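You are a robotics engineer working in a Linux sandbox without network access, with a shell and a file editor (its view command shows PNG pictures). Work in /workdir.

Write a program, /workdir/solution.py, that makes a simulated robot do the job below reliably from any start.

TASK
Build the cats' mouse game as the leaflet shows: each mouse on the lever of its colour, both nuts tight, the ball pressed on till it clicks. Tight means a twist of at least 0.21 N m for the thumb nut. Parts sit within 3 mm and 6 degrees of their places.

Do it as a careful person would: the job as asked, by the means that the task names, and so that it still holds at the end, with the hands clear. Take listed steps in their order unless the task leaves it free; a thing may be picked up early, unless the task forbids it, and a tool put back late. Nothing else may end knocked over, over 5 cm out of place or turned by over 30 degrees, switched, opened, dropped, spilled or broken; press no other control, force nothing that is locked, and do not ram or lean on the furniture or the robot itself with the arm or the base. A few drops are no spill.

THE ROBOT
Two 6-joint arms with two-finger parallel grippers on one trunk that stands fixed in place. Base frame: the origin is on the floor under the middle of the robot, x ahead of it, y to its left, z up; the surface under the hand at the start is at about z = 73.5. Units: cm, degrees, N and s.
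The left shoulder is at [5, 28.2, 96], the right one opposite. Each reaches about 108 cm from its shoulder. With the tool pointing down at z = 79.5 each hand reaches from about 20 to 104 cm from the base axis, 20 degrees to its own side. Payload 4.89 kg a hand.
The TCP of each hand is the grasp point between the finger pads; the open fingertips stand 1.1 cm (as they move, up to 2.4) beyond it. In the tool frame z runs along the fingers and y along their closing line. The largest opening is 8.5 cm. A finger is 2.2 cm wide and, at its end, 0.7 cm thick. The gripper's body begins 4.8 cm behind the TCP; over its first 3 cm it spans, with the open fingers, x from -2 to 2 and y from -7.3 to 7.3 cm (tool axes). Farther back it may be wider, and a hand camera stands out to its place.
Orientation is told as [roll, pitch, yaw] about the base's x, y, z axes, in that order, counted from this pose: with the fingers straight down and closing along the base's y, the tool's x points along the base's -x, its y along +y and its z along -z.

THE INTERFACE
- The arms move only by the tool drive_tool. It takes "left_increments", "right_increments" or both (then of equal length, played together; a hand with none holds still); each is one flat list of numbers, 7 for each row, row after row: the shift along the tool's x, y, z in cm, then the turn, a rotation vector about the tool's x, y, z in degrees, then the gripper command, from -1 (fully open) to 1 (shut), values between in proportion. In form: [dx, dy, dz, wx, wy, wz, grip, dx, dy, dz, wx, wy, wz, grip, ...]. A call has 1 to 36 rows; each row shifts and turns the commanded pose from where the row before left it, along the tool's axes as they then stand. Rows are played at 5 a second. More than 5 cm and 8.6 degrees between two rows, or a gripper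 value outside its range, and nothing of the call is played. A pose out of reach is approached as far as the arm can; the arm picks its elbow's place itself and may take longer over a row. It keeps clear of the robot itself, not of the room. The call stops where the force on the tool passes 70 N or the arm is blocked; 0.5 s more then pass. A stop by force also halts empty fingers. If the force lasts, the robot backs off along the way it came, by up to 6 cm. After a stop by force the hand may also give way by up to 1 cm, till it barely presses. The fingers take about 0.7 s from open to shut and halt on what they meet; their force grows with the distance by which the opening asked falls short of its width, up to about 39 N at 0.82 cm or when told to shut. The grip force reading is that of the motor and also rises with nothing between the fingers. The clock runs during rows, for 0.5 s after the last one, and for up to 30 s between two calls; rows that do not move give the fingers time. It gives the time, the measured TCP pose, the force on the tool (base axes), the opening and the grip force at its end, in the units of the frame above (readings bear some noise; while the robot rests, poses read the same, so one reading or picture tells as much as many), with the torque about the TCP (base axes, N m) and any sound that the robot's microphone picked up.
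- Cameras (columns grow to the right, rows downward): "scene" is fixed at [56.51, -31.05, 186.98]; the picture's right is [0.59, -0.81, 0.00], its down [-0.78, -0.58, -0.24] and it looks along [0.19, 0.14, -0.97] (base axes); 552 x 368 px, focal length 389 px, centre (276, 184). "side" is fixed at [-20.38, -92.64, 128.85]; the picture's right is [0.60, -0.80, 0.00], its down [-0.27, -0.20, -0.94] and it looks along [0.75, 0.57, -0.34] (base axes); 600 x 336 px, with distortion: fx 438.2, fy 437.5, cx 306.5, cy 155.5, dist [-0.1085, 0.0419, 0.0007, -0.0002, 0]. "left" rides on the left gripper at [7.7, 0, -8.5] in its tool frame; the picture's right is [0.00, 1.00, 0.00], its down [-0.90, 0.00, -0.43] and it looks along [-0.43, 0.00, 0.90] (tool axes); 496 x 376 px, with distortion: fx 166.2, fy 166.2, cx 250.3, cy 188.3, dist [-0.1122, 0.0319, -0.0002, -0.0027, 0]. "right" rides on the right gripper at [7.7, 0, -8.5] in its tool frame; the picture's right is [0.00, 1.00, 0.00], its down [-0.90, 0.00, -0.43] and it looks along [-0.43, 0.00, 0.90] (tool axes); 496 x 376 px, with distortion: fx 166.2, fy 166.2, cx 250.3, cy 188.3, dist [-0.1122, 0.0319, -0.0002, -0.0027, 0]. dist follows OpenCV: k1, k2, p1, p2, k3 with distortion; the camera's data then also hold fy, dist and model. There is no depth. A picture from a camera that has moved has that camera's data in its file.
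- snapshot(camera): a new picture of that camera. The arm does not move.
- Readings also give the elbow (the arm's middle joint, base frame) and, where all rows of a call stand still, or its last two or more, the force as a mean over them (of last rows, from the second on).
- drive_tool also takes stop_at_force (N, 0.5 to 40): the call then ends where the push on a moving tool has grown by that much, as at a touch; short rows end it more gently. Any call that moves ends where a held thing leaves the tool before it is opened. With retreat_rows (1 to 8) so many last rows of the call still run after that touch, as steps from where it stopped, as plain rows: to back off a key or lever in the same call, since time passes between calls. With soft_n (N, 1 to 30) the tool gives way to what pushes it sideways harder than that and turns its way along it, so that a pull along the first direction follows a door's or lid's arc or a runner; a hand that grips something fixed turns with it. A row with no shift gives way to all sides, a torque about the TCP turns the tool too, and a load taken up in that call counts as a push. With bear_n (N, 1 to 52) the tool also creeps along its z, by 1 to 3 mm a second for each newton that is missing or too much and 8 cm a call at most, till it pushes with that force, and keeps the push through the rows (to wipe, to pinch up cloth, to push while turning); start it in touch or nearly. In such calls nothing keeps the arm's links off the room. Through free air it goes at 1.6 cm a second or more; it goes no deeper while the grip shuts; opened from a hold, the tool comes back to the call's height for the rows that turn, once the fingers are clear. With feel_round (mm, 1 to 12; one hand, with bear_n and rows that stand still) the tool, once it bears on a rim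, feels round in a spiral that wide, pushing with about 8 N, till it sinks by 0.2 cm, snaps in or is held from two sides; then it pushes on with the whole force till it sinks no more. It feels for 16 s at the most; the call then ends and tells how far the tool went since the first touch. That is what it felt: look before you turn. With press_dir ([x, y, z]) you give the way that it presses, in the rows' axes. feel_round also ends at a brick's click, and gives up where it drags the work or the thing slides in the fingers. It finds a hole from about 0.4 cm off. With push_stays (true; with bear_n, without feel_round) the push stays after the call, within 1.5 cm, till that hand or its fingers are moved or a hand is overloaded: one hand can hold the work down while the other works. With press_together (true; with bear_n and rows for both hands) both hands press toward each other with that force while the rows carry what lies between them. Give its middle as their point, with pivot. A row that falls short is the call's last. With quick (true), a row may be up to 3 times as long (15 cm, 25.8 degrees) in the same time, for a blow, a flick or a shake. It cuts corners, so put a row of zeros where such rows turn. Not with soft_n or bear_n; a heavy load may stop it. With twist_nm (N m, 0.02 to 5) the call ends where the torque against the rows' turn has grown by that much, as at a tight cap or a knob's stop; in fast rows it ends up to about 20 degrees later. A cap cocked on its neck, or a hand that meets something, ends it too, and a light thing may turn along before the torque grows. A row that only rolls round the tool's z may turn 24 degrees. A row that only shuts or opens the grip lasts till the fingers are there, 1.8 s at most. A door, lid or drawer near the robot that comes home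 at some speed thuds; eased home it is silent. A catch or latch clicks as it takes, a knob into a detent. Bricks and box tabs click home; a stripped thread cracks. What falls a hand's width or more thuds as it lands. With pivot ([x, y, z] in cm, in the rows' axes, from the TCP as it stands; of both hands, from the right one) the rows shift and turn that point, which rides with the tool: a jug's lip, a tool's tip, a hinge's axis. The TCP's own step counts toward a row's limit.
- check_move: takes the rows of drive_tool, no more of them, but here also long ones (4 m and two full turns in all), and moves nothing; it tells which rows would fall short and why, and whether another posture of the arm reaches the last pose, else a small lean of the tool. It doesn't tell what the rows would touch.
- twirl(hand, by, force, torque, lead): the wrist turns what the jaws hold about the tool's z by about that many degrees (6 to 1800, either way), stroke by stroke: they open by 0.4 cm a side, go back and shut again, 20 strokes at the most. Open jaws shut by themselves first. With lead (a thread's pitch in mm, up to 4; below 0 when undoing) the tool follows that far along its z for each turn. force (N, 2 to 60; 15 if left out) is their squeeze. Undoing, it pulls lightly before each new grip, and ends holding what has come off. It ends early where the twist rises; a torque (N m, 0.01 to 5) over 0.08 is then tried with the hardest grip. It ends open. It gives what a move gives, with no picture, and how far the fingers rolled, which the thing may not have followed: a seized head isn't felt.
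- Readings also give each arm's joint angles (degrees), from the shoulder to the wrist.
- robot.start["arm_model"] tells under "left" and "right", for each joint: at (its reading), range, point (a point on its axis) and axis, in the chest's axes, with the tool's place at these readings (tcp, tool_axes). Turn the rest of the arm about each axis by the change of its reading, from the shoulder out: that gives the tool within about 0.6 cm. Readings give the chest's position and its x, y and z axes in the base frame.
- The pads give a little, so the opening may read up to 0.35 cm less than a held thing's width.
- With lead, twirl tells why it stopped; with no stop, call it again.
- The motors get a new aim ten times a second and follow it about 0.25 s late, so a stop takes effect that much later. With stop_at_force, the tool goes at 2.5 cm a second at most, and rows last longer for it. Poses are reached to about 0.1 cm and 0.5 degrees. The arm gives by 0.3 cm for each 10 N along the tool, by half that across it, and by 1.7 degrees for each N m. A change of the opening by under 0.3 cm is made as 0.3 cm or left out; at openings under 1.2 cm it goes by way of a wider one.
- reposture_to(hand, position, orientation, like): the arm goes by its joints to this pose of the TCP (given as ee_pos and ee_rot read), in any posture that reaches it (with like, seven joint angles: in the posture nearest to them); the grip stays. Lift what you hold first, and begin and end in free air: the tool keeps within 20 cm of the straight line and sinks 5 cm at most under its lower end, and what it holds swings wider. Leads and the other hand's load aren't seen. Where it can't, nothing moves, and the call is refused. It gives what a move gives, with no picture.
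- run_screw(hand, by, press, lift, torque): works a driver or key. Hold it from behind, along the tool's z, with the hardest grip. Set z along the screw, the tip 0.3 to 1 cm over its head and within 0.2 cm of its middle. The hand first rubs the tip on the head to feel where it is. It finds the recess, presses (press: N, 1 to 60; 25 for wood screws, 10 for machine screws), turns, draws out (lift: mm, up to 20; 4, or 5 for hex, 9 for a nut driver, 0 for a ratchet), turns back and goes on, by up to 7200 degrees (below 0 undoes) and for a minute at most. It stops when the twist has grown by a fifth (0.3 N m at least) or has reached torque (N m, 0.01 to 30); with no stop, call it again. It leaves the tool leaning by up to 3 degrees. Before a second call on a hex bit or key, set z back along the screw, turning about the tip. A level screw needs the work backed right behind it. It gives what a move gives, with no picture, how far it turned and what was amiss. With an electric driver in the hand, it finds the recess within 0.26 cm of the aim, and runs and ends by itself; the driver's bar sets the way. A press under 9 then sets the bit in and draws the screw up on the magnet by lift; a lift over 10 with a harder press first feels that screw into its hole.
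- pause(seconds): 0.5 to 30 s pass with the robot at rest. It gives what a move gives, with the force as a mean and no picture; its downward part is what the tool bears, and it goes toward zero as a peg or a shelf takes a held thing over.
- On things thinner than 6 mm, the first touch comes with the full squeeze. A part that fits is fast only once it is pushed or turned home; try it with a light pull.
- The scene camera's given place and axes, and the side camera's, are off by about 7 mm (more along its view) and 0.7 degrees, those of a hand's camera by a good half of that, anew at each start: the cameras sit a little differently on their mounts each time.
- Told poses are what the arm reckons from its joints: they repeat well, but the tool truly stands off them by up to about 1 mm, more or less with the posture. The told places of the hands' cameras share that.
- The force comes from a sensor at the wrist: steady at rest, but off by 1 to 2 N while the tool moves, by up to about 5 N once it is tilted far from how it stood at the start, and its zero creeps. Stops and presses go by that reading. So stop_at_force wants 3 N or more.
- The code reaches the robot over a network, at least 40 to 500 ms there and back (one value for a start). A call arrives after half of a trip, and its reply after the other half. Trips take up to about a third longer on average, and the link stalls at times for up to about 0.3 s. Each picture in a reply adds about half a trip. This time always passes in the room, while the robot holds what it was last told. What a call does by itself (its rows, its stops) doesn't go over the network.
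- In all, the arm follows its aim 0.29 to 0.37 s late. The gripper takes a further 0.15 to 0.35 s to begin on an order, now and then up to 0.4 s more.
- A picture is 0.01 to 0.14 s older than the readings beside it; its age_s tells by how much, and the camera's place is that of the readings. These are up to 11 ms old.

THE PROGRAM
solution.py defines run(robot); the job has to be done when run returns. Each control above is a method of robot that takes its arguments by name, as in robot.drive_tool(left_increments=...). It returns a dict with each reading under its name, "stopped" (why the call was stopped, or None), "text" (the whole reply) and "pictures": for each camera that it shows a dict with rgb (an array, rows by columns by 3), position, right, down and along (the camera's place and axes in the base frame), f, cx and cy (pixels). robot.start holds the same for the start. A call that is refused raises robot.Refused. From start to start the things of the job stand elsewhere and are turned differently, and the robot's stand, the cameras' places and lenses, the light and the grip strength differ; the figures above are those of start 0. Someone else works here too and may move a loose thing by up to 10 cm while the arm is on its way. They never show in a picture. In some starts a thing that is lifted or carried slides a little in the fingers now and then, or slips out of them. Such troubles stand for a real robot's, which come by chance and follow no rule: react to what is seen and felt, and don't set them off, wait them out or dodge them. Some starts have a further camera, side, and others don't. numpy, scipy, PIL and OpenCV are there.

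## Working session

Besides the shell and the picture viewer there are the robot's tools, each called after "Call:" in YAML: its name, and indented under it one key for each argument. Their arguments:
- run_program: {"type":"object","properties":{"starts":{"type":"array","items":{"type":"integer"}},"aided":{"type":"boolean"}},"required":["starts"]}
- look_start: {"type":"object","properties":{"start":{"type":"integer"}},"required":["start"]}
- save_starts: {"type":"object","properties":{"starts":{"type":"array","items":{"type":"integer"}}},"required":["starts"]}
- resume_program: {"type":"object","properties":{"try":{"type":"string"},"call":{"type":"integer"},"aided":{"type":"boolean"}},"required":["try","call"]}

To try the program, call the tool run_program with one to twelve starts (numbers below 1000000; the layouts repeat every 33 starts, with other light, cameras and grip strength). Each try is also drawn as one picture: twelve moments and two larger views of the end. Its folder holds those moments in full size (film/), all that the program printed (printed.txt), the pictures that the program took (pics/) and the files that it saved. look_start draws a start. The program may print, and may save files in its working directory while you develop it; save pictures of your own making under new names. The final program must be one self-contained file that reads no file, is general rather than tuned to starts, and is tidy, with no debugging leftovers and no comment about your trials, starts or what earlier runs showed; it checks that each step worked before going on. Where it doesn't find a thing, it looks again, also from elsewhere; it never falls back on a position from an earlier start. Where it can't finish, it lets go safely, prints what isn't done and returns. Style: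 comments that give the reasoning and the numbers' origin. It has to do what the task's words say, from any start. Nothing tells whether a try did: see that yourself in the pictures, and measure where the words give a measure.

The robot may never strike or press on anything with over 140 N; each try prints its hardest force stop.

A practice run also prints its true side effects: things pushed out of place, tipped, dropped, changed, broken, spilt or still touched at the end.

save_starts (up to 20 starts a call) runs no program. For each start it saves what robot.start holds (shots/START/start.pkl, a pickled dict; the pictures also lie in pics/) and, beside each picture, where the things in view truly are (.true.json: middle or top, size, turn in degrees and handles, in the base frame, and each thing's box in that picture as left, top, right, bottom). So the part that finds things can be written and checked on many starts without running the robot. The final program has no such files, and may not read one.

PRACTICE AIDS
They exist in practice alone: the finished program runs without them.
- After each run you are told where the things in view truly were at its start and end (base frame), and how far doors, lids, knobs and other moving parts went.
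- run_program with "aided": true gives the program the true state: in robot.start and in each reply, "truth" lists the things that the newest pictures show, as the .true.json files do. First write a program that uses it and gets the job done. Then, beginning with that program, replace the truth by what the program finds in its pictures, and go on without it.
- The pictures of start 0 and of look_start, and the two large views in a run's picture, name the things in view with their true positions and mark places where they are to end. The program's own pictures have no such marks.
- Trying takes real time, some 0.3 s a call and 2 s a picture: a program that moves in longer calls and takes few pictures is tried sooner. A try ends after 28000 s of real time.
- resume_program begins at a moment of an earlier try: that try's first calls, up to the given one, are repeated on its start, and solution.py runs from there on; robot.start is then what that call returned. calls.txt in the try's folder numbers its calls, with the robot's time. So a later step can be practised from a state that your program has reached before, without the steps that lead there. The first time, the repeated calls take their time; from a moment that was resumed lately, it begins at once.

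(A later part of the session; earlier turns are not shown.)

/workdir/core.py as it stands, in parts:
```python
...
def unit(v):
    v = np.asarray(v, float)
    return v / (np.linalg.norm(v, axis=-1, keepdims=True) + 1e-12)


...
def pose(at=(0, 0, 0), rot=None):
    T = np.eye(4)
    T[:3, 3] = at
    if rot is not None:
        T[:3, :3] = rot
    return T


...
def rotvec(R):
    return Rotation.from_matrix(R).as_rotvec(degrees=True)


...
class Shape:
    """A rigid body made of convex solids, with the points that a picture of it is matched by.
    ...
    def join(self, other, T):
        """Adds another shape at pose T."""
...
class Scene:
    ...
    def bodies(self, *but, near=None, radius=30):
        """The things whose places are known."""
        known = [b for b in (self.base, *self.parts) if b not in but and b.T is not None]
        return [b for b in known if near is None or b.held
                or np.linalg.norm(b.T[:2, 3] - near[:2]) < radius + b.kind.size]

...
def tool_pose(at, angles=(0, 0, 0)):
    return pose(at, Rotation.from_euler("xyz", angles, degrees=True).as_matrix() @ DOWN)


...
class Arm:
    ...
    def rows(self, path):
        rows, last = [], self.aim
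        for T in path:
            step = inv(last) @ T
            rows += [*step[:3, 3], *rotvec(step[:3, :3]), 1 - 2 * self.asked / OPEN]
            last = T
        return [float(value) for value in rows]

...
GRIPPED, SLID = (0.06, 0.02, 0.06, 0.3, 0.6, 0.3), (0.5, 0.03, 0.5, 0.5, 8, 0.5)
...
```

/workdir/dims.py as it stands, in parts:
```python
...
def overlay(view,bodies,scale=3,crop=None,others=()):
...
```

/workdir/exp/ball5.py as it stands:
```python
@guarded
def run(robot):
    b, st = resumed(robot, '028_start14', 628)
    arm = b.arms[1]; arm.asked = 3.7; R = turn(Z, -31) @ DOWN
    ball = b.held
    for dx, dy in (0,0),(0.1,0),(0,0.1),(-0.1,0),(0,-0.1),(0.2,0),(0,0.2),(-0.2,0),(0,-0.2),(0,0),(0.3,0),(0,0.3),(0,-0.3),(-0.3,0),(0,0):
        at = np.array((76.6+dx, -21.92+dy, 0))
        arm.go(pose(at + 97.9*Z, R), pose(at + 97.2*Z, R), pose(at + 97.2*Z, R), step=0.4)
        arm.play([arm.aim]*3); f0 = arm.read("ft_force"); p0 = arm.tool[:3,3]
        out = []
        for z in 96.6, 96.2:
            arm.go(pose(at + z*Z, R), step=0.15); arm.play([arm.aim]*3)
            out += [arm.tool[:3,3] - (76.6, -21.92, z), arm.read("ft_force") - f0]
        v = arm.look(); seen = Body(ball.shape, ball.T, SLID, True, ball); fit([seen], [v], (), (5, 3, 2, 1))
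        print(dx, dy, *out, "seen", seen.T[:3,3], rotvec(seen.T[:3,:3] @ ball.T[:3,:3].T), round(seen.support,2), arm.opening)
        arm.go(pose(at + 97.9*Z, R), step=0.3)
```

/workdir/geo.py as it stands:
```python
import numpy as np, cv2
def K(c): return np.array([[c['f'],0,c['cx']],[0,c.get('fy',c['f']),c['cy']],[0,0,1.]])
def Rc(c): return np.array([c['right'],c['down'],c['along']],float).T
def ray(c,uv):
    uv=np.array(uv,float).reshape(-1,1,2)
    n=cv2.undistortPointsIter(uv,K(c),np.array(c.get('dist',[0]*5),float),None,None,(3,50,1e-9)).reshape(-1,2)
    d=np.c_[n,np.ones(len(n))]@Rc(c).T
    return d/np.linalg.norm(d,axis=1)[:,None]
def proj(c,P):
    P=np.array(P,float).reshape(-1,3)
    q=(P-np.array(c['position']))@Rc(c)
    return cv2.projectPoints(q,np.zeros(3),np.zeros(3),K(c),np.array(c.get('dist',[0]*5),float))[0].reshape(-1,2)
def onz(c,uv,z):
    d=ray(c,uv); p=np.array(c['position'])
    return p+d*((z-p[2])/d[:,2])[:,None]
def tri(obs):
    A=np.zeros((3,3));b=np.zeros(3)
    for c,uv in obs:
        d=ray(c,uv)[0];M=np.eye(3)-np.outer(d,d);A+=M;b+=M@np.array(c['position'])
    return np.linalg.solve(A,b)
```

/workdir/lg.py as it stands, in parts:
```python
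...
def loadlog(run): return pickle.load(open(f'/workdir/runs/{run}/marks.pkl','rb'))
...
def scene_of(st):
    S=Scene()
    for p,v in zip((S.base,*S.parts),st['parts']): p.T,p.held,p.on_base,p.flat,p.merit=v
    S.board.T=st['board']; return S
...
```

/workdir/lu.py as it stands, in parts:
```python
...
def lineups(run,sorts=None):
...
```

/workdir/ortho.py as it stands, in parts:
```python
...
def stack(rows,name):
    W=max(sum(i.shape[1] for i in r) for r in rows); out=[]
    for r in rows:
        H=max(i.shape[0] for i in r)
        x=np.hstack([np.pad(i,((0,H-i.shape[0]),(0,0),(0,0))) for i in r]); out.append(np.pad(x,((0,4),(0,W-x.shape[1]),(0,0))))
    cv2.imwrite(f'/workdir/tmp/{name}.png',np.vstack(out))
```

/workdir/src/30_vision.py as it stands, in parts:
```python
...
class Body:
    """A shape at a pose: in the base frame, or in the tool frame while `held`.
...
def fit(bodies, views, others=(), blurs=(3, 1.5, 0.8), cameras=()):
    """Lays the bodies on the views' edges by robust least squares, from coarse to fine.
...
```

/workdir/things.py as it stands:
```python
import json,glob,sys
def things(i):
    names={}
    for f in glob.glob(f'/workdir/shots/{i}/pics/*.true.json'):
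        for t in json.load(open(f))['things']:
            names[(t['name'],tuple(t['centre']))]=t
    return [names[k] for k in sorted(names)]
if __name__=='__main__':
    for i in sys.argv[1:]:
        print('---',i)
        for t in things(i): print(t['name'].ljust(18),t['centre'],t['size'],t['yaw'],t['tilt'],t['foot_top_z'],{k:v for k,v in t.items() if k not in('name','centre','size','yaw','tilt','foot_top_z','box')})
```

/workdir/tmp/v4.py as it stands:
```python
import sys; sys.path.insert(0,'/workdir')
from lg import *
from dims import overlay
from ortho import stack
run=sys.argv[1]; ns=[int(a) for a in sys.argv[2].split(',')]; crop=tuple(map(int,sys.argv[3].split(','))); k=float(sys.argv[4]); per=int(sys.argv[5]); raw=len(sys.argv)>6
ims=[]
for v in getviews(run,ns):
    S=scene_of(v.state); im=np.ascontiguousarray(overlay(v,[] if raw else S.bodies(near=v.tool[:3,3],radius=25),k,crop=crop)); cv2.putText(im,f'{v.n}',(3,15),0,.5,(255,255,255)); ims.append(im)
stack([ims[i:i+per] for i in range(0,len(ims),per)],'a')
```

```bash
cd /workdir; awk '/===== step \(.lever., .blue/{f=1} f' runs/028_start5/log.txt | cut -c1-230 | head -90
```

```text
[180] ===== step ('lever', 'blue') t=390
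[184] plan blue lever [ 90.91 -49.75  75.69] merit 0.88 lean 0 flat True 0.0
[187] take blue lever right angles [ 0.04  0.1  -0.27] shift [-0.   -0.    0.02] 0.1deg merit 0.94
[190]    width 2.0 2.0 off [ 0.    0.   -0.11] [ 0.06 -0.1   0.27] F [ 0.3 -0.2  1.1] None
[191] SETBACK the blue lever is not in the fingers
[195] base [ 82.19 -18.21  74.48] [-0.11  0.02 -0.58] [0.81]
[199] plan blue lever [ 91.66 -49.31  75.75] merit 0.81 lean 0 flat True 2.9
[202] take blue lever right angles [0.14 0.08 6.27] shift [0.02 0.01 0.03] 0.1deg merit 0.95
[205]    width 2.0 2.0 off [-0.06  0.01  0.02] [-0.14  0.18 -0.07] F [ 0.3 -0.4  0.4] None
[207]    line up [ 0.19 -0.   -1.41] [-0.21  3.12  0.3 ] held [-0.02  0.02  0.18] [-0.03 -2.96  0.29] base 0.11 [-0.19  0.1  -0.5 ] sup [0.68 0.68]
[209]    line up [ 0.02 -0.06 -0.01] [0.18 0.34 0.32] held [-0.02  0.02  0.19] [-0.04 -3.2   0.3 ] base 0.12 [-0.14  0.12 -0.48] sup [0.7  0.69]
[211]    lower 4 [-0.03  0.02  0.08] F [-0.4 -0.9  2.1] M [0.14 0.07 0.02] True
[214]    seated [-0.02 -0.05  0.02] [ 0.11 -0.92  0.1 ] off 0.16 sup 0.82 0.74 base [ 82.23 -18.19  74.51] [-0.1   0.21 -0.47]
[214] ===== step ('keeper', 'brown') t=458
[219] plan brown keeper [88.02 21.5  75.  ] merit 0.80 lean 0 flat True 1.0
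[222] take brown keeper left angles [  0.1  -10.29  -0.22] shift [-0.04  0.01 -0.  ] 0.2deg merit 0.91
[225]    width 2.4 2.4 off [ 0.02  0.04 -0.01] [ 0.06 -0.09  0.32] F [-0.5 -0.5  2.3] None
[227]    line up [-0.01  0.16 -1.28] [ 0.6  -0.64 -0.22] held [-0.07  0.03  0.08] [ 0.08 -0.3   0.24] base 0.16 [-0.11 -0.21 -0.67] sup [0.71 0.77]
[229]    line up [-0.16 -0.03  0.12] [-0.12 -0.   -0.15] held [-0.07  0.02  0.1 ] [ 0.08 -0.16  0.27] base 0.23 [-0.1  -0.35 -0.64] sup [0.72 0.74]
[231]    lower 4 [ 0.07 -0.05  0.01] F [0.  0.3 1.4] M [-0.1  -0.05  0.01] True
[234]    seated [-0.01  0.05 -0.04] [ 0.6  -0.18 -0.36] off 0.20 sup 0.90 0.78 base [ 82.3  -18.22  74.65] [ 0.   -0.38 -0.51]
[234] ===== step ('mouse', 'red') t=498
[239] plan red mouse [ 63.75 -22.37  75.71] merit 0.85 lean 0 flat True 0.5
[242] take red mouse right angles [-0.1  -4.86  9.01] shift [ 0.01  0.01 -0.  ] 0.1deg merit 0.90
[245]    width 2.68 2.7 off [-0.14  0.01 -0.01] [ 0.08  0.04 -0.21] F [ 0.6 -0.5  0.8] None
[247]    line up [-0.1  -0.07 -1.79] [ 0.2  0.3 -0.2] held [ 0.01  0.02 -0.08] [ 0.22  0.35 -0.02] base 0.1 [-0.22 -0.14 -0.7 ] sup [0.76 0.65 0.82]
[249]    line up [ 0.03  0.01 -0.1 ] [ 0.43  0.32 -0.19] held [ 0.04  0.02 -0.11] [ 0.26  0.62 -0.03] base 0.09 [-0.26 -0.08 -0.69] sup [0.76 0.63 0.82]
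[251]    lower 4 [-0.06  0.05  1.52] F [ 0.4 -0.8 -0.2] M [0.1  0.03 0.  ] True
[252]    lower 10 [-0.08 -0.01  0.12] F [-0.9 -1.   9.5] M [0.   0.13 0.01] False
[255]    seated [-0.11 -0.21  0.01] [-0.49  0.35  0.01] off 0.24 sup 0.82 0.75 base [ 82.17 -18.16  74.49] [-0.21 -0.1  -0.69]
[255] ===== step ('mouse', 'yellow') t=540
[289] base [ 82.15 -18.26  74.42] [-0.19  0.14 -0.56] [0.76]
[294] plan yellow mouse [87.08 33.15 75.73] merit 0.46 lean 0 flat True 2.7
[297] take yellow mouse left angles [  0.02 -24.9  -49.01] shift [0.01 0.01 0.  ] 3.0deg merit 0.85
[300]    width 2.68 2.7 off [ 0.04  0.04 -0.02] [0.08 0.2  0.01] F [ 0.5 -0.6  1.4] None
[301] SETBACK the yellow mouse is not in the fingers
[306] base [ 82.19 -18.22  74.4 ] [-0.11 -0.01 -0.68] [0.82]
[315] plan yellow mouse [84.04 18.57 75.71] merit 0.92 lean 92 flat True None
[318] take yellow mouse left angles [  6.78  41.78 -98.94] shift [0. 0. 0.] 0.4deg merit 0.93
[321]    width 2.68 2.7 off [-0.08  0.04  0.04] [-0.18  0.2  -0.1 ] F [-0.2  1.   1.7] None
[323]    set down [-0.11  0.05  0.08] True
[329] plan yellow mouse [71.67 18.15 76.66] merit 0.51 lean 0 flat True 0.5
[335] take yellow mouse right angles [ 0.01  0.04 96.  ] shift [-0.14 -0.01 -0.01] 1.0deg merit 0.84
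[338]    width 2.68 2.7 off [-0.03 -0.14 -0.03] [-0.01  0.24  0.2 ] F [0.3 0.2 0.7] None
[340]    line up [ 0.01 -0.08 -1.67] [ 0.02 -0.16 -0.12] held [ 0.    0.02 -0.05] [ 0.21  0.38 -0.  ] base -0.04 [-0.01 -0.02 -0.67] sup [0.72 0.81 0.82]
[342]    line up [-0.05 -0.09 -0.01] [-0.27 -0.17 -0.2 ] held [ 0.01  0.02 -0.06] [ 0.2   0.57 -0.  ] base -0.01 [-0.07  0.02 -0.7 ] sup [0.71 0.72 0.81]
[344]    lower 4 [-0.02 -0.01  0.12] F [ 0.5 -0.6  1.8] M [0.07 0.08 0.01] True
[347]    seated [0.05 0.01 0.03] [ 0.27 -1.97  0.04] off 0.11 sup 0.66 0.71 base [ 82.18 -18.18  74.41] [ 0.02 -0.01 -0.75]
[347] ===== step ('mouse', 'green') t=720
[351] plan green mouse [ 78.14 -48.24  76.61] merit 0.88 lean 0 flat True 0.3
[354] take green mouse right angles [ -0.06  -0.12 -59.  ] shift [ 0.01 -0.01 -0.02] 0.1deg merit 0.77
[357]    width 2.68 2.7 off [-0.03  0.04  0.04] [-0.34  0.38 -0.2 ] F [ 0.5 -0.3  1.2] None
[358] SETBACK the green mouse is not in the fingers
[362] base [ 82.15 -18.21  74.43] [-0.08  0.2  -0.66] [0.79]
[374] SETBACK the fingers have no room at the green mouse
[378] base [ 82.19 -18.21  74.47] [-0.13  0.07 -0.67] [0.78]
[382] SETBACK the fingers have no room at the green mouse
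[386] base [ 82.17 -18.22  74.49] [-0.1   0.19 -0.65] [0.76]
[390] SETBACK the fingers have no room at the green mouse
[394] base [ 82.16 -18.2   74.44] [ 0.   0.2 -0.7] [0.78]
[398] SETBACK the fingers have no room at the green mouse
[402] base [ 82.18 -18.21  74.44] [ 0.07 -0.03 -0.66] [0.78]
[406] SETBACK the fingers have no room at the green mouse
```

```bash
cd /workdir; for c in 191 301 358; do python3 lg.py 028_start5 $((c-1)) $c 200; done; python3 tmp/v4.py 028_start5 364,366,372,374 130,80,370,290 2.2 2
```

```text
190 drive r 2 [0. 0. 0. 0. 0. 0.] {} t411.2 [ 93.13 -49.77  76.8 ] [0.1 0.2 0. ] w 2.0 F [ 0.3 -0.2  1.1]  
191 drive r 23 [10.61 28.6  -6.9   0.2   0.09  0.22] {} t413.1 [ 93.1  -49.72  95.65] [0.1 0.1 0. ] w 0.0 F [ 0.7 -0.5  0.2] stopped in row 7 (right hand): the held thing left the tool; the commanded pose is now the measured one 
300 drive l 2 [0. 0. 0. 0. 0. 0.] {} t618.5 [86.74 33.52 76.17] [  0.1 -25.1 -49. ] w 2.68 F [ 0.5 -0.6  1.4]  
301 drive l 20 [-40.06 -16.2    9.22  17.74  -0.24  37.58] {} t621.5 [86.81 13.1  87.35] [  0.1 -24.6 -67.7] w 0.0 F [ 0.1 -0.4  0.7] stopped in row 12 (left hand): the held thing left the tool; the commanded pose is now the measured one 
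357 drive r 2 [0. 0. 0. 0. 0. 0.] {} t740.7 [ 78.11 -48.23  77.18] [ -0.4  -0.5 -59.2] w 2.68 F [ 0.5 -0.3  1.2]  
358 drive r 24 [23.33 23.47 -7.87 -0.07  0.12  1.75] {} t745.2 [ 86.81 -16.2   97.76] [ -0.3  -0.2 -60.7] w 0.0 F [ 0.8 -0.3  0.4] stopped in row 19 (right hand): the held thing left the tool; the commanded pose is now the measured one 
```

View /workdir/tmp/a.png

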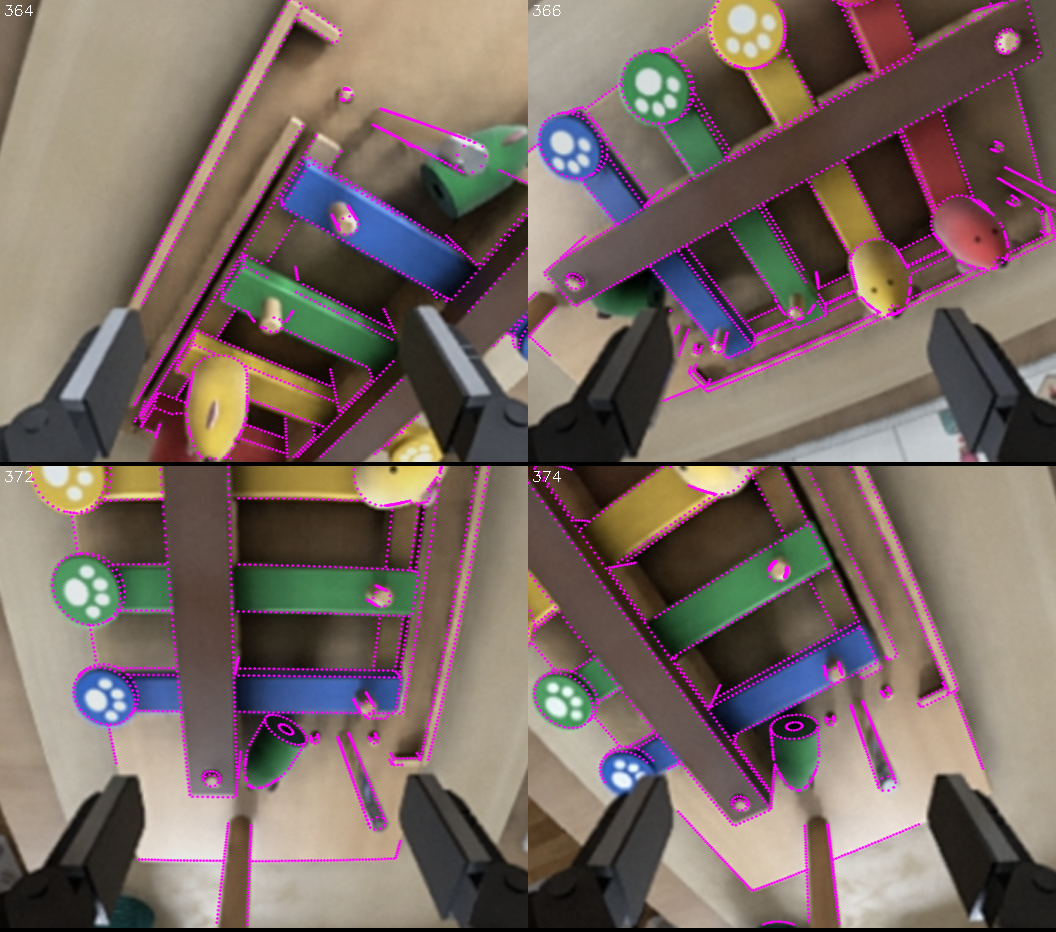

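```bash
cd /workdir && for s in 0 14 5 7; do stat -c '%y %n' runs/028_start$s/views/2.png runs/028_start$s/views/3.png runs/028_start$s/log.txt runs/028_start$s/solution.py runs/028_start$s/film.png 2>/dev/null; done; stat -c '%y %n' src/80_build.py exp/ball5.py runs/029_start14/film.png; grep -l "not in the fingers\|SLID" runs/*/log.txt runs/*/printed.txt; grep -H "SLID\|not in the fingers" runs/*/log.txt runs/*/printed.txt | cut -c1-170; ls runs
```

```text
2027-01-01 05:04:39.213341800 +0000 runs/028_start0/views/3.png
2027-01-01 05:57:14.149474870 +0000 runs/028_start0/log.txt
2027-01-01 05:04:32.420339783 +0000 runs/028_start0/solution.py
1970-01-01 00:00:00.000000000 +0000 runs/028_start0/film.png
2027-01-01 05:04:39.449341810 +0000 runs/028_start14/views/3.png
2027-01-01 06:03:48.609491508 +0000 runs/028_start14/log.txt
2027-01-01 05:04:32.036444598 +0000 runs/028_start14/solution.py
1970-01-01 00:00:00.000000000 +0000 runs/028_start14/film.png
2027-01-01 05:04:39.569341815 +0000 runs/028_start5/views/3.png
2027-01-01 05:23:50.241390349 +0000 runs/028_start5/log.txt
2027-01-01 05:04:33.413827833 +0000 runs/028_start5/solution.py
1970-01-01 00:00:00.000000000 +0000 runs/028_start5/film.png
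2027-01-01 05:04:39.517341813 +0000 runs/028_start7/views/3.png
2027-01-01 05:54:05.017466893 +0000 runs/028_start7/log.txt
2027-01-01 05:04:33.479085190 +0000 runs/028_start7/solution.py
1970-01-01 00:00:00.000000000 +0000 runs/028_start7/film.png
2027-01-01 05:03:43.405538594 +0000 src/80_build.py
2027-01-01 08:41:29.093890535 +0000 exp/ball5.py
1970-01-01 00:00:00.000000000 +0000 runs/029_start14/film.png
runs/016_start14/log.txt
runs/025_start0/log.txt
runs/025_start14/log.txt
runs/028_start14/log.txt
runs/028_start5/log.txt
runs/028_start7/log.txt
runs/013_start8/printed.txt
runs/015_start8/printed.txt
runs/028_start5/printed.txt
runs/016_start14/log.txt:[245]    SLID [ 0.17  0.01 -0.26] [0.14 1.99 0.  ] 0.81 0.9
runs/025_start0/log.txt:[297]    SLID [0.03 0.03 0.18] [ 0.28  6.31 -0.03] 0.81 0.91
runs/025_start14/log.txt:[230]    SLID [ 0.15  0.02 -0.31] [0.14 1.87 0.  ] 0.79 0.9
runs/025_start14/log.txt:[289]    SLID [ 0.16  0.01 -0.2 ] [0.05 3.11 0.  ] 0.74 0.84
runs/028_start14/log.txt:[573]    SLID [ 0.2   0.01 -0.5 ] [ 0.18 -3.98 -0.03] 0.64 0.84
runs/028_start5/log.txt:[191] SETBACK the blue lever is not in the fingers
runs/028_start5/log.txt:[301] SETBACK the yellow mouse is not in the fingers
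runs/028_start5/log.txt:[358] SETBACK the green mouse is not in the fingers
runs/028_start7/log.txt:[274]    SLID [-0.04  0.03 -0.41] [ 0.46  2.71 -0.  ] 0.43 0.85
runs/013_start8/printed.txt:Setback: the cheese lid is not in the fingers.
runs/013_start8/printed.txt:Setback: the cheese lid is not in the fingers.
runs/015_start8/printed.txt:    raise Setback(f"the {part.name} is not in the fingers")
runs/015_start8/printed.txt:<run_path>.Setback: the beige drum is not in the fingers
runs/028_start5/printed.txt:Setback: the blue lever is not in the fingers.
runs/028_start5/printed.txt:Setback: the yellow mouse is not in the fingers.
runs/028_start5/printed.txt:Setback: the green mouse is not in the fingers.
003_start0
004_start0
004_start4
005_start0
006_start0
007_start0
008_start10
008_start14
008_start17
008_start18
008_start2
008_start22
008_start25
008_start3
008_start31
008_start4
008_start8
008_start9
009_start2
009_start22
009_start8
010_start2
011_start8
012_start2
012_start8
013_start8
014_start8
015_start8
016_start0
016_start14
016_start31
016_start4
017_start4
018_start4
019_start4
020_start4
021_start4
022_start14
023_start14
024_start14
025_start0
025_start14
026_start0
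027_start0
028_start0
028_start14
028_start5
028_start7
029_start14
```

```bash
cd /workdir && cat > tmp/t4.py <<'EOF'
import sys; sys.path.insert(0,'/workdir')
from lg import *
import os,glob
for run in sorted(os.listdir('runs')):
  try: M,L=loadlog(run)
  except Exception as e: continue
  prev=None; lifts=0
  for n,name,k,e in L:
    if name!='drive_tool': continue
    h='left' if 'left_increments' in k else 'right'; rows=np.reshape(k[h+'_increments'],(-1,7))
    if prev is not None and len(rows)==2 and abs(rows[:,:6]).max()<1e-6 and rows[0,6]>0.99 and e[h+'_width']>0.5: lifts+=1
    if 'left the tool' in (e['stopped'] or ''):
      T=tool_pose(prev[h+'_ee_pos'],prev[h+'_ee_rot']); path=[]
      for r in rows:
        T=T@pose(r[:3],Rotation.from_rotvec(r[3:6],degrees=True).as_matrix()); path.append(T[:3,3])
      print(run,n,'lift no',lifts,'dt %.1f'%(e['time']-prev['time']),np.array(prev[h+'_ee_pos']),np.array(e[h+'_ee_pos']),'w',prev[h+'_width'],e[h+'_width'],e['stopped'][:20],len(rows),e.get('heard'))
    prev=e
  print(run,'lifts',lifts)
EOF
python3 tmp/t4.py; cat runs/013_start8/printed.txt | head -30 | cut -c1-200
```

```text
009_start2 lifts 4
009_start22 lifts 13
009_start8 lifts 9
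010_start2 lifts 1
011_start8 lifts 11
012_start2 lifts 25
012_start8 lifts 20
013_start8 447 lift no 27 dt 1.7 [ 85.83 -71.78  75.73] [ 85.78 -71.76  84.47] w 5.6 4.44 stopped in row 6 (ri 10 None
013_start8 490 lift no 30 dt 1.9 [ 85.86 -71.8   75.72] [ 85.8  -71.76  84.39] w 5.6 0.0 stopped in row 5 (ri 10 None
013_start8 lifts 38
014_start8 lifts 23
015_start8 516 lift no 29 dt 2.2 [79.53  8.04 77.1 ] [79.45  8.09 97.3 ] w 5.2 1.56 stopped in row 7 (ri 23 thud
015_start8 lifts 29
016_start0 lifts 13
016_start14 lifts 22
016_start31 lifts 16
016_start4 lifts 30
017_start4 lifts 2
018_start4 lifts 1
019_start4 lifts 1
020_start4 lifts 1
021_start4 lifts 1
022_start14 lifts 0
023_start14 144 lift no 5 dt 2.5 [ 78.53 -34.68  76.9 ] [ 78.51 -34.66  76.92] w 5.65 4.68 stopped in row 2 (ri 2 None
023_start14 lifts 5
024_start14 lifts 6
025_start0 698 lift no 31 dt 2.6 [ 64.81 -20.91  76.66] [ 64.81 -20.95  76.69] w 5.63 4.72 stopped in row 2 (ri 2 None
025_start0 lifts 31
025_start14 lifts 23
026_start0 lifts 1
027_start0 lifts 1
028_start0 lifts 27
028_start14 lifts 28
028_start5 191 lift no 9 dt 1.9 [ 93.13 -49.77  76.8 ] [ 93.1  -49.72  95.65] w 2.0 0.0 stopped in row 7 (ri 23 None
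028_start5 301 lift no 13 dt 3.0 [86.74 33.52 76.17] [86.81 13.1  87.35] w 2.68 0.0 stopped in row 12 (l 20 None
028_start5 358 lift no 16 dt 4.5 [ 78.11 -48.23  77.18] [ 86.81 -16.2   97.76] w 2.68 0.0 stopped in row 19 (r 24 thud
028_start5 lifts 16
028_start7 lifts 27
029_start14 681 lift no 28 dt 1.4 [ 76.56 -21.75  96.59] [ 76.57 -21.7   96.26] w 3.67 3.64 stopped in row 3 (ri 3 None
029_start14 lifts 28
[348] base [ 81.59 -18.71  74.4 ] 1.26 [0.73]
[348] ===== step ('lid', 'cheese') t=820
[352] plan cheese lid [ 77.93 -71.79  74.19] merit nan lean 0 flat False None
[355] take cheese lid right angles [-0.05  0.24  0.06] shift [ 0.01  0.01 -0.01] 0.2deg merit nan
[358]    width 5.6 5.6 off [-0.11 -0.07 -0.06] [-0.15  0.14 -0.06] F [-1.2 -0.1 -0.5] None
[360]    set down [ 0.01 -0.06  0.1 ] True
[366] plan cheese lid [ 89.85 -71.9   74.16] merit nan lean 0 flat False None
[369] take cheese lid right angles [  0.42   0.23 -15.06] shift [0.02 0.   0.02] 0.1deg merit nan
[372]    width 5.6 5.6 off [-0.05 -0.03  0.02] [0.08 0.13 0.27] F [-1.6  0.5 -0.5] None
[374]    set down [-0.06  0.02  0.09] True
[380] plan cheese lid [ 87.75 -71.81  74.2 ] merit nan lean 0 flat False None
[383] take cheese lid right angles [-0.1   0.24 -0.52] shift [ 0.02  0.02 -0.01] 0.2deg merit nan
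[386]    width 5.6 5.6 off [ 0.06 -0.04 -0.03] [-0.1   0.04  0.12] F [-1.6 -0.4 -0.7] None
[388]    set down [ 0.09 -0.02  0.12] True
[394] plan cheese lid [ 87.93 -71.88  74.18] merit nan lean 0 flat False None
[397] take cheese lid right angles [-0.18  0.25 -0.03] shift [0.02 0.02 0.  ] 0.3deg merit nan
[400]    width 5.6 5.6 off [-0.12 -0.06 -0.01] [-0.02 -0.05 -0.07] F [-1.7  0.1 -0.4] None
[402]    set down [-0.14 -0.    0.13] True
Setback: the cheese lid does not come to stand upright.
[408] base [ 81.55 -18.71  74.44] 1.46 [0.8]
[412] plan cheese lid [ 87.69 -71.83  74.19] merit nan lean 0 flat False None
[415] take cheese lid right angles [-0.03  0.24 -0.03] shift [ 0.02  0.01 -0.01] 0.2deg merit nan
[418]    width 5.6 5.6 off [-0.04  0.   -0.04] [-0.37  0.14  0.13] F [-1.3  0.1  0.8] None
[420]    set down [-0.01  0.03  0.1 ] True
[426] plan cheese lid [ 85.77 -71.79  74.17] merit nan lean 1 flat False None
[429] take cheese lid right angles [ 0.66  0.21 -0.01] shift [ 0.03 -0.    0.01] 0.1deg merit nan
[432]    width 5.6 5.6 off [-0.05 -0.08  0.07] [0.24 0.11 0.01] F [-1.9 -0.4 -0.7] None
[434]    set down [-0.02  0.05  0.12] True
[440] plan cheese lid [ 85.79 -71.76  74.19] merit nan lean 0 flat False None
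[443] take cheese lid right angles [-0.1   0.26 -0.16] shift [0.01 0.03 0.  ] 0.3deg merit nan
```

```bash
cd /workdir && for s in 0 7; do echo "--- $s"; grep "=====\|lower\|feel\|SETB\|seated" runs/028_start$s/log.txt | awk '/=====/{printf "\n%s %s %s %s: ",$1,$4,$5,$6} /lower/{match($0,/lower [0-9]+ \[[^]]*\]/); printf "%s ",substr($0,RSTART+6,RLENGTH-6)} /feel/{printf "FEEL "} /SETB/{printf "SETBACK "} /seated/{match($0,/off [0-9.]+ sup [0-9.]+/); printf "| %s ",substr($0,RSTART,RLENGTH)}'; echo; done; grep -B6 "SETBACK the beige" runs/028_start0/log.txt | cut -c1-200; sed -n '/mouse., .yellow/,/take yellow/p' runs/028_start5/log.txt | head; python3 things.py 5 | grep -i yellow
```

```text
--- 0

[43] ('', '') t=69: 
[93] ('lever', 'red') t=224: 4 [0.02 0.06 0.13] | off 0.13 sup 0.79 
[113] ('lever', 'yellow') t=266: 4 [ 0.01 -0.   -0.05] | off 0.14 sup 0.83 
[132] ('lever', 'green') t=298: 4 [0.02 0.07 0.08] | off 0.18 sup 0.80 
[152] ('lever', 'blue') t=341: 4 [-0.04  0.15  0.14] | off 0.15 sup 0.80 
[171] ('keeper', 'brown') t=385: 4 [ 0.   -0.04 -0.16] | off 0.18 sup 0.77 
[191] ('mouse', 'red') t=426: 4 [-0.01 -0.08  1.36] 10 [ 0.01 -0.07 -0.01] | off 0.30 sup 0.86 
[226] ('mouse', 'yellow') t=504: 4 [-0.02  0.13  0.07] | off 0.14 sup 0.84 
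[283] ('mouse', 'green') t=610: 4 [ 0.05 -0.01  0.02] | off 0.20 sup 0.87 
[302] ('mouse', 'blue') t=647: 4 [ 0.01 -0.11  0.05] | off 0.24 sup 0.68 
[339] ('block', 'white') t=725: 4 [0.04 0.03 2.56] 10 [0.09 0.03 0.2 ] | off 0.25 sup 0.92 
[360] ('block', 'white') t=774: 4 [0.03 0.04 0.03] | off 0.16 sup 0.89 
[400] ('wall', 'white') t=867: 4 [ 0.09 -0.05  0.2 ] | off 0.33 sup 0.86 | off 0.19 sup 0.83 
[423] ('lid', 'cheese') t=915: 4 [ 0.01 -0.05  0.14] | off 0.13 sup 0.86 
[442] ('nut', 'brass') t=957: | off 0.17 sup 0.84 
[477] ('nut', 'brass') t=1166: | off 0.06 sup 0.86 
[530] ('drum', 'beige') t=1424: SETBACK 4 [ 0.15  0.25 15.84] 10 [ 0.07  0.28 15.86] FEEL 4 [0.26 0.37 6.16] 10 [ 0.22  0.37 -0.02] | off 0.37 sup 0.64 | off 0.22 sup 0.62 
[572] ('drum', 'teal') t=1536: 4 [ 0.16 -0.02 11.87] 10 [ 0.15 -0.09  0.01] | off 0.11 sup 0.77 
[593] ('drum', 'beige') t=1588: 4 [ 0.04  0.04 -0.05] | off 0.39 sup 0.56 | off 0.21 sup 0.60 
[616] ('drum', 'teal') t=1638: 4 [0.09 0.01 0.08] | off 0.16 sup 0.74 
[639] ('ball', 'pink') t=1688: SETBACK | off 0.28 sup 0.91 
--- 7

[43] ('', '') t=70: 
[103] ('lever', 'red') t=240: 4 [-0.02  0.11  0.02] | off 0.12 sup 0.76 
[123] ('lever', 'yellow') t=278: 4 [0.05 0.02 0.08] | off 0.14 sup 0.80 
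[142] ('lever', 'green') t=309: 4 [-0.    0.03  0.04] | off 0.21 sup 0.77 
[162] ('lever', 'blue') t=351: 4 [ 0.02  0.05 -0.02] | off 0.18 sup 0.80 
[195] ('keeper', 'brown') t=418: 4 [0.04 0.01 1.51] 10 [0.07 0.04 0.05] | off 0.33 sup 0.74 | off 0.25 sup 0.74 
[220] ('mouse', 'red') t=471: 4 [-0.02  0.05  0.12] | off 0.15 sup 0.72 
[240] ('mouse', 'yellow') t=512: 4 [0.02 0.02 1.3 ] 10 [ 0.03  0.02 -0.06] | off 0.19 sup 0.80 
[261] ('mouse', 'green') t=555: 4 [0.05 0.   0.03] | off 0.14 sup 0.65 
[281] ('mouse', 'blue') t=599: 4 [0.03 0.   0.05] | off 0.18 sup 0.77 
[304] ('block', 'white') t=648: 4 [ 0.04  0.1  -0.03] | off 0.13 sup 0.88 
[327] ('block', 'white') t=700: 4 [-0.06  0.09  0.1 ] | off 0.13 sup 0.87 
[346] ('wall', 'white') t=740: 4 [ 0.01 -0.    0.88] 10 [-0.01 -0.13  0.36] FEEL | off 0.26 sup 0.92 
[367] ('lid', 'cheese') t=788: 4 [ 0.09 -0.05  0.04] | off 0.14 sup 0.83 
[386] ('nut', 'brass') t=826: | off 0.09 sup 0.91 
[439] ('nut', 'brass') t=1066: | off 0.07 sup 0.92 
[474] ('drum', 'beige') t=1269: 4 [0.14 0.04 9.79] 10 [0.16 0.01 0.  ] | off 0.10 sup 0.66 
[509] ('drum', 'teal') t=1350: 4 [ 0.07 -0.04 10.68] 10 [ 0.12 -0.04  0.  ] | off 0.12 sup 0.76 
[530] ('drum', 'beige') t=1399: 4 [ 0.06 -0.    8.06] 10 [-0.03  0.02  0.09] | off 0.29 sup 0.74 
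[555] ('drum', 'teal') t=1456: 4 [-0.03  0.03  0.57] 10 [-0.01  0.03  0.14] | off 0.09 sup 0.78 
[579] ('ball', 'pink') t=1506: SETBACK SETBACK SETBACK | off 0.13 sup 0.92 
[524]    nut [ 4.4  -6.85  9.55] 0.83 [-0.05 -0.05  0.27]
[526]    twirl [-0.13  0.01 -0.23] [ -0.3  -0.2 -11. ] ['fingers rolled: 966.0', 'strokes: 8', 'stopped: the twist at the wrist rose to the torque asked for']
[530]    seated [-0.05 -0.02  0.01] [ 0.02 -0.17  0.04] off 0.06 sup 0.86 0.68 base [ 82.17 -18.09  74.45] [-0.2   0.33 -0.01]
[530] ===== step ('drum', 'beige') t=1424
[534] plan beige drum [ 74.17 -52.31  76.81] merit 0.67 lean 42 flat False None
[537] take beige drum right angles [ 3.11 36.2  77.03] shift [-0.09 -0.06 -0.03] 0.6deg merit 0.45
[537] SETBACK the beige drum is not where it was
[255] ===== step ('mouse', 'yellow') t=540
[289] base [ 82.15 -18.26  74.42] [-0.19  0.14 -0.56] [0.76]
[294] plan yellow mouse [87.08 33.15 75.73] merit 0.46 lean 0 flat True 2.7
[297] take yellow mouse left angles [  0.02 -24.9  -49.01] shift [0.01 0.01 0.  ] 3.0deg merit 0.85
yellow lever       [91.0, 6.3, 75.7] [4.2, 16.6, 2.7] -90.0 0 [74.4, 77.1] {}
yellow mouse       [87.0, 33.2, 75.7] [2.7, 2.7, 4.5] -46.0 0 [73.5, 78.0] {}
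```

```bash
cd /workdir && cat > tmp/t5.py <<'EOF'
import sys; sys.path.insert(0,'/workdir')
from lu import *
from dims import overlay
from ortho import stack
ims=[]
for run in '028_start14','028_start0','028_start7':
  for c,step,st,views in lineups(run,['ball']):
    S=scene_of(st); part=[p for p in S.parts if p.held][0]
    print(run,views[0].opening,part.T[:3,3])
    for k in 1,.96,.92,.88:
      sh=Shape().join(part.shape,np.diag([1,k,1,1.])); sh.skin[:,4]/=k*k; sh.skin[:,3:6]=unit(sh.skin[:,3:6])
      out=[]
      for v in views:
        b=Body(sh,part.T,SLID,True,part); fit([b],[v],S.bodies(part),(3,2,1,.7)); out+=[(b.T-part.T)[:3,3],'%.1f %.2f'%(rotvec(b.T[:3,:3]@part.T[:3,:3].T)[1],b.support)]
      print(k,*out)
      if k==.92: ims.append(overlay(views[0],[Body(sh,part.T,held=True)],5,crop=(210,175,285,265)))
stack([ims],'a')
EOF
python3 tmp/t5.py
```

```text
028_start14 3.67 [-0.01  0.    0.82]
1 [-0.4   0.02  0.49] 1.4 0.67 [-0.37  0.02  0.44] 1.4 0.66 [-0.31  0.03  0.39] 1.2 0.66
0.96 [-0.26  0.03  0.33] 0.7 0.73 [-0.26  0.03  0.31] 1.3 0.76 [-0.2   0.03  0.25] 1.0 0.76
0.92 [-0.13  0.03  0.16] 0.3 0.70 [-0.12  0.03  0.12] 0.7 0.81 [-0.08  0.03  0.08] 0.5 0.80
0.88 [-0.01  0.05  0.01] 0.9 0.61 [ 0.04  0.04 -0.08] 0.8 0.74 [ 0.04  0.03 -0.09] 0.6 0.72
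028_start0 3.76 [0.02 0.   0.83]
1 [-0.24  0.06  0.31] 0.7 0.77 [-0.14  0.04  0.15] 1.6 0.79 [-0.06  0.05  0.04] 1.5 0.63
0.96 [-0.1   0.06  0.15] -0.1 0.71 [-0.02  0.05  0.02] 0.9 0.80 [ 0.04  0.06 -0.06] 1.2 0.71
0.92 [ 0.13  0.07 -0.2 ] -0.5 0.66 [ 0.09  0.07 -0.12] 0.4 0.71 [ 0.12  0.06 -0.17] 1.3 0.67
0.88 [ 0.2   0.06 -0.3 ] 1.0 0.50 [ 0.28  0.06 -0.34] -0.2 0.52 [ 0.52  0.08 -0.51] -3.3 0.52
028_start7 3.76 [0.08 0.   0.76]
1 [-0.23  0.05  0.19] -1.3 0.85 [-0.15  0.03  0.02] 0.0 0.85 [-0.11  0.03 -0.01] -0.4 0.80
0.96 [-0.05  0.04 -0.07] -1.7 0.85 [-0.04  0.04 -0.08] -0.6 0.89 [-0.01  0.04 -0.1 ] -0.8 0.85
0.92 [ 0.11  0.04 -0.27] -2.4 0.76 [ 0.08  0.04 -0.22] -1.1 0.76 [ 0.13  0.04 -0.25] -1.7 0.77
0.88 [ 0.58  0.05 -0.65] -8.0 0.74 [ 0.2   0.06 -0.36] -1.5 0.53 [ 0.52  0.06 -0.6 ] -5.7 0.60
```

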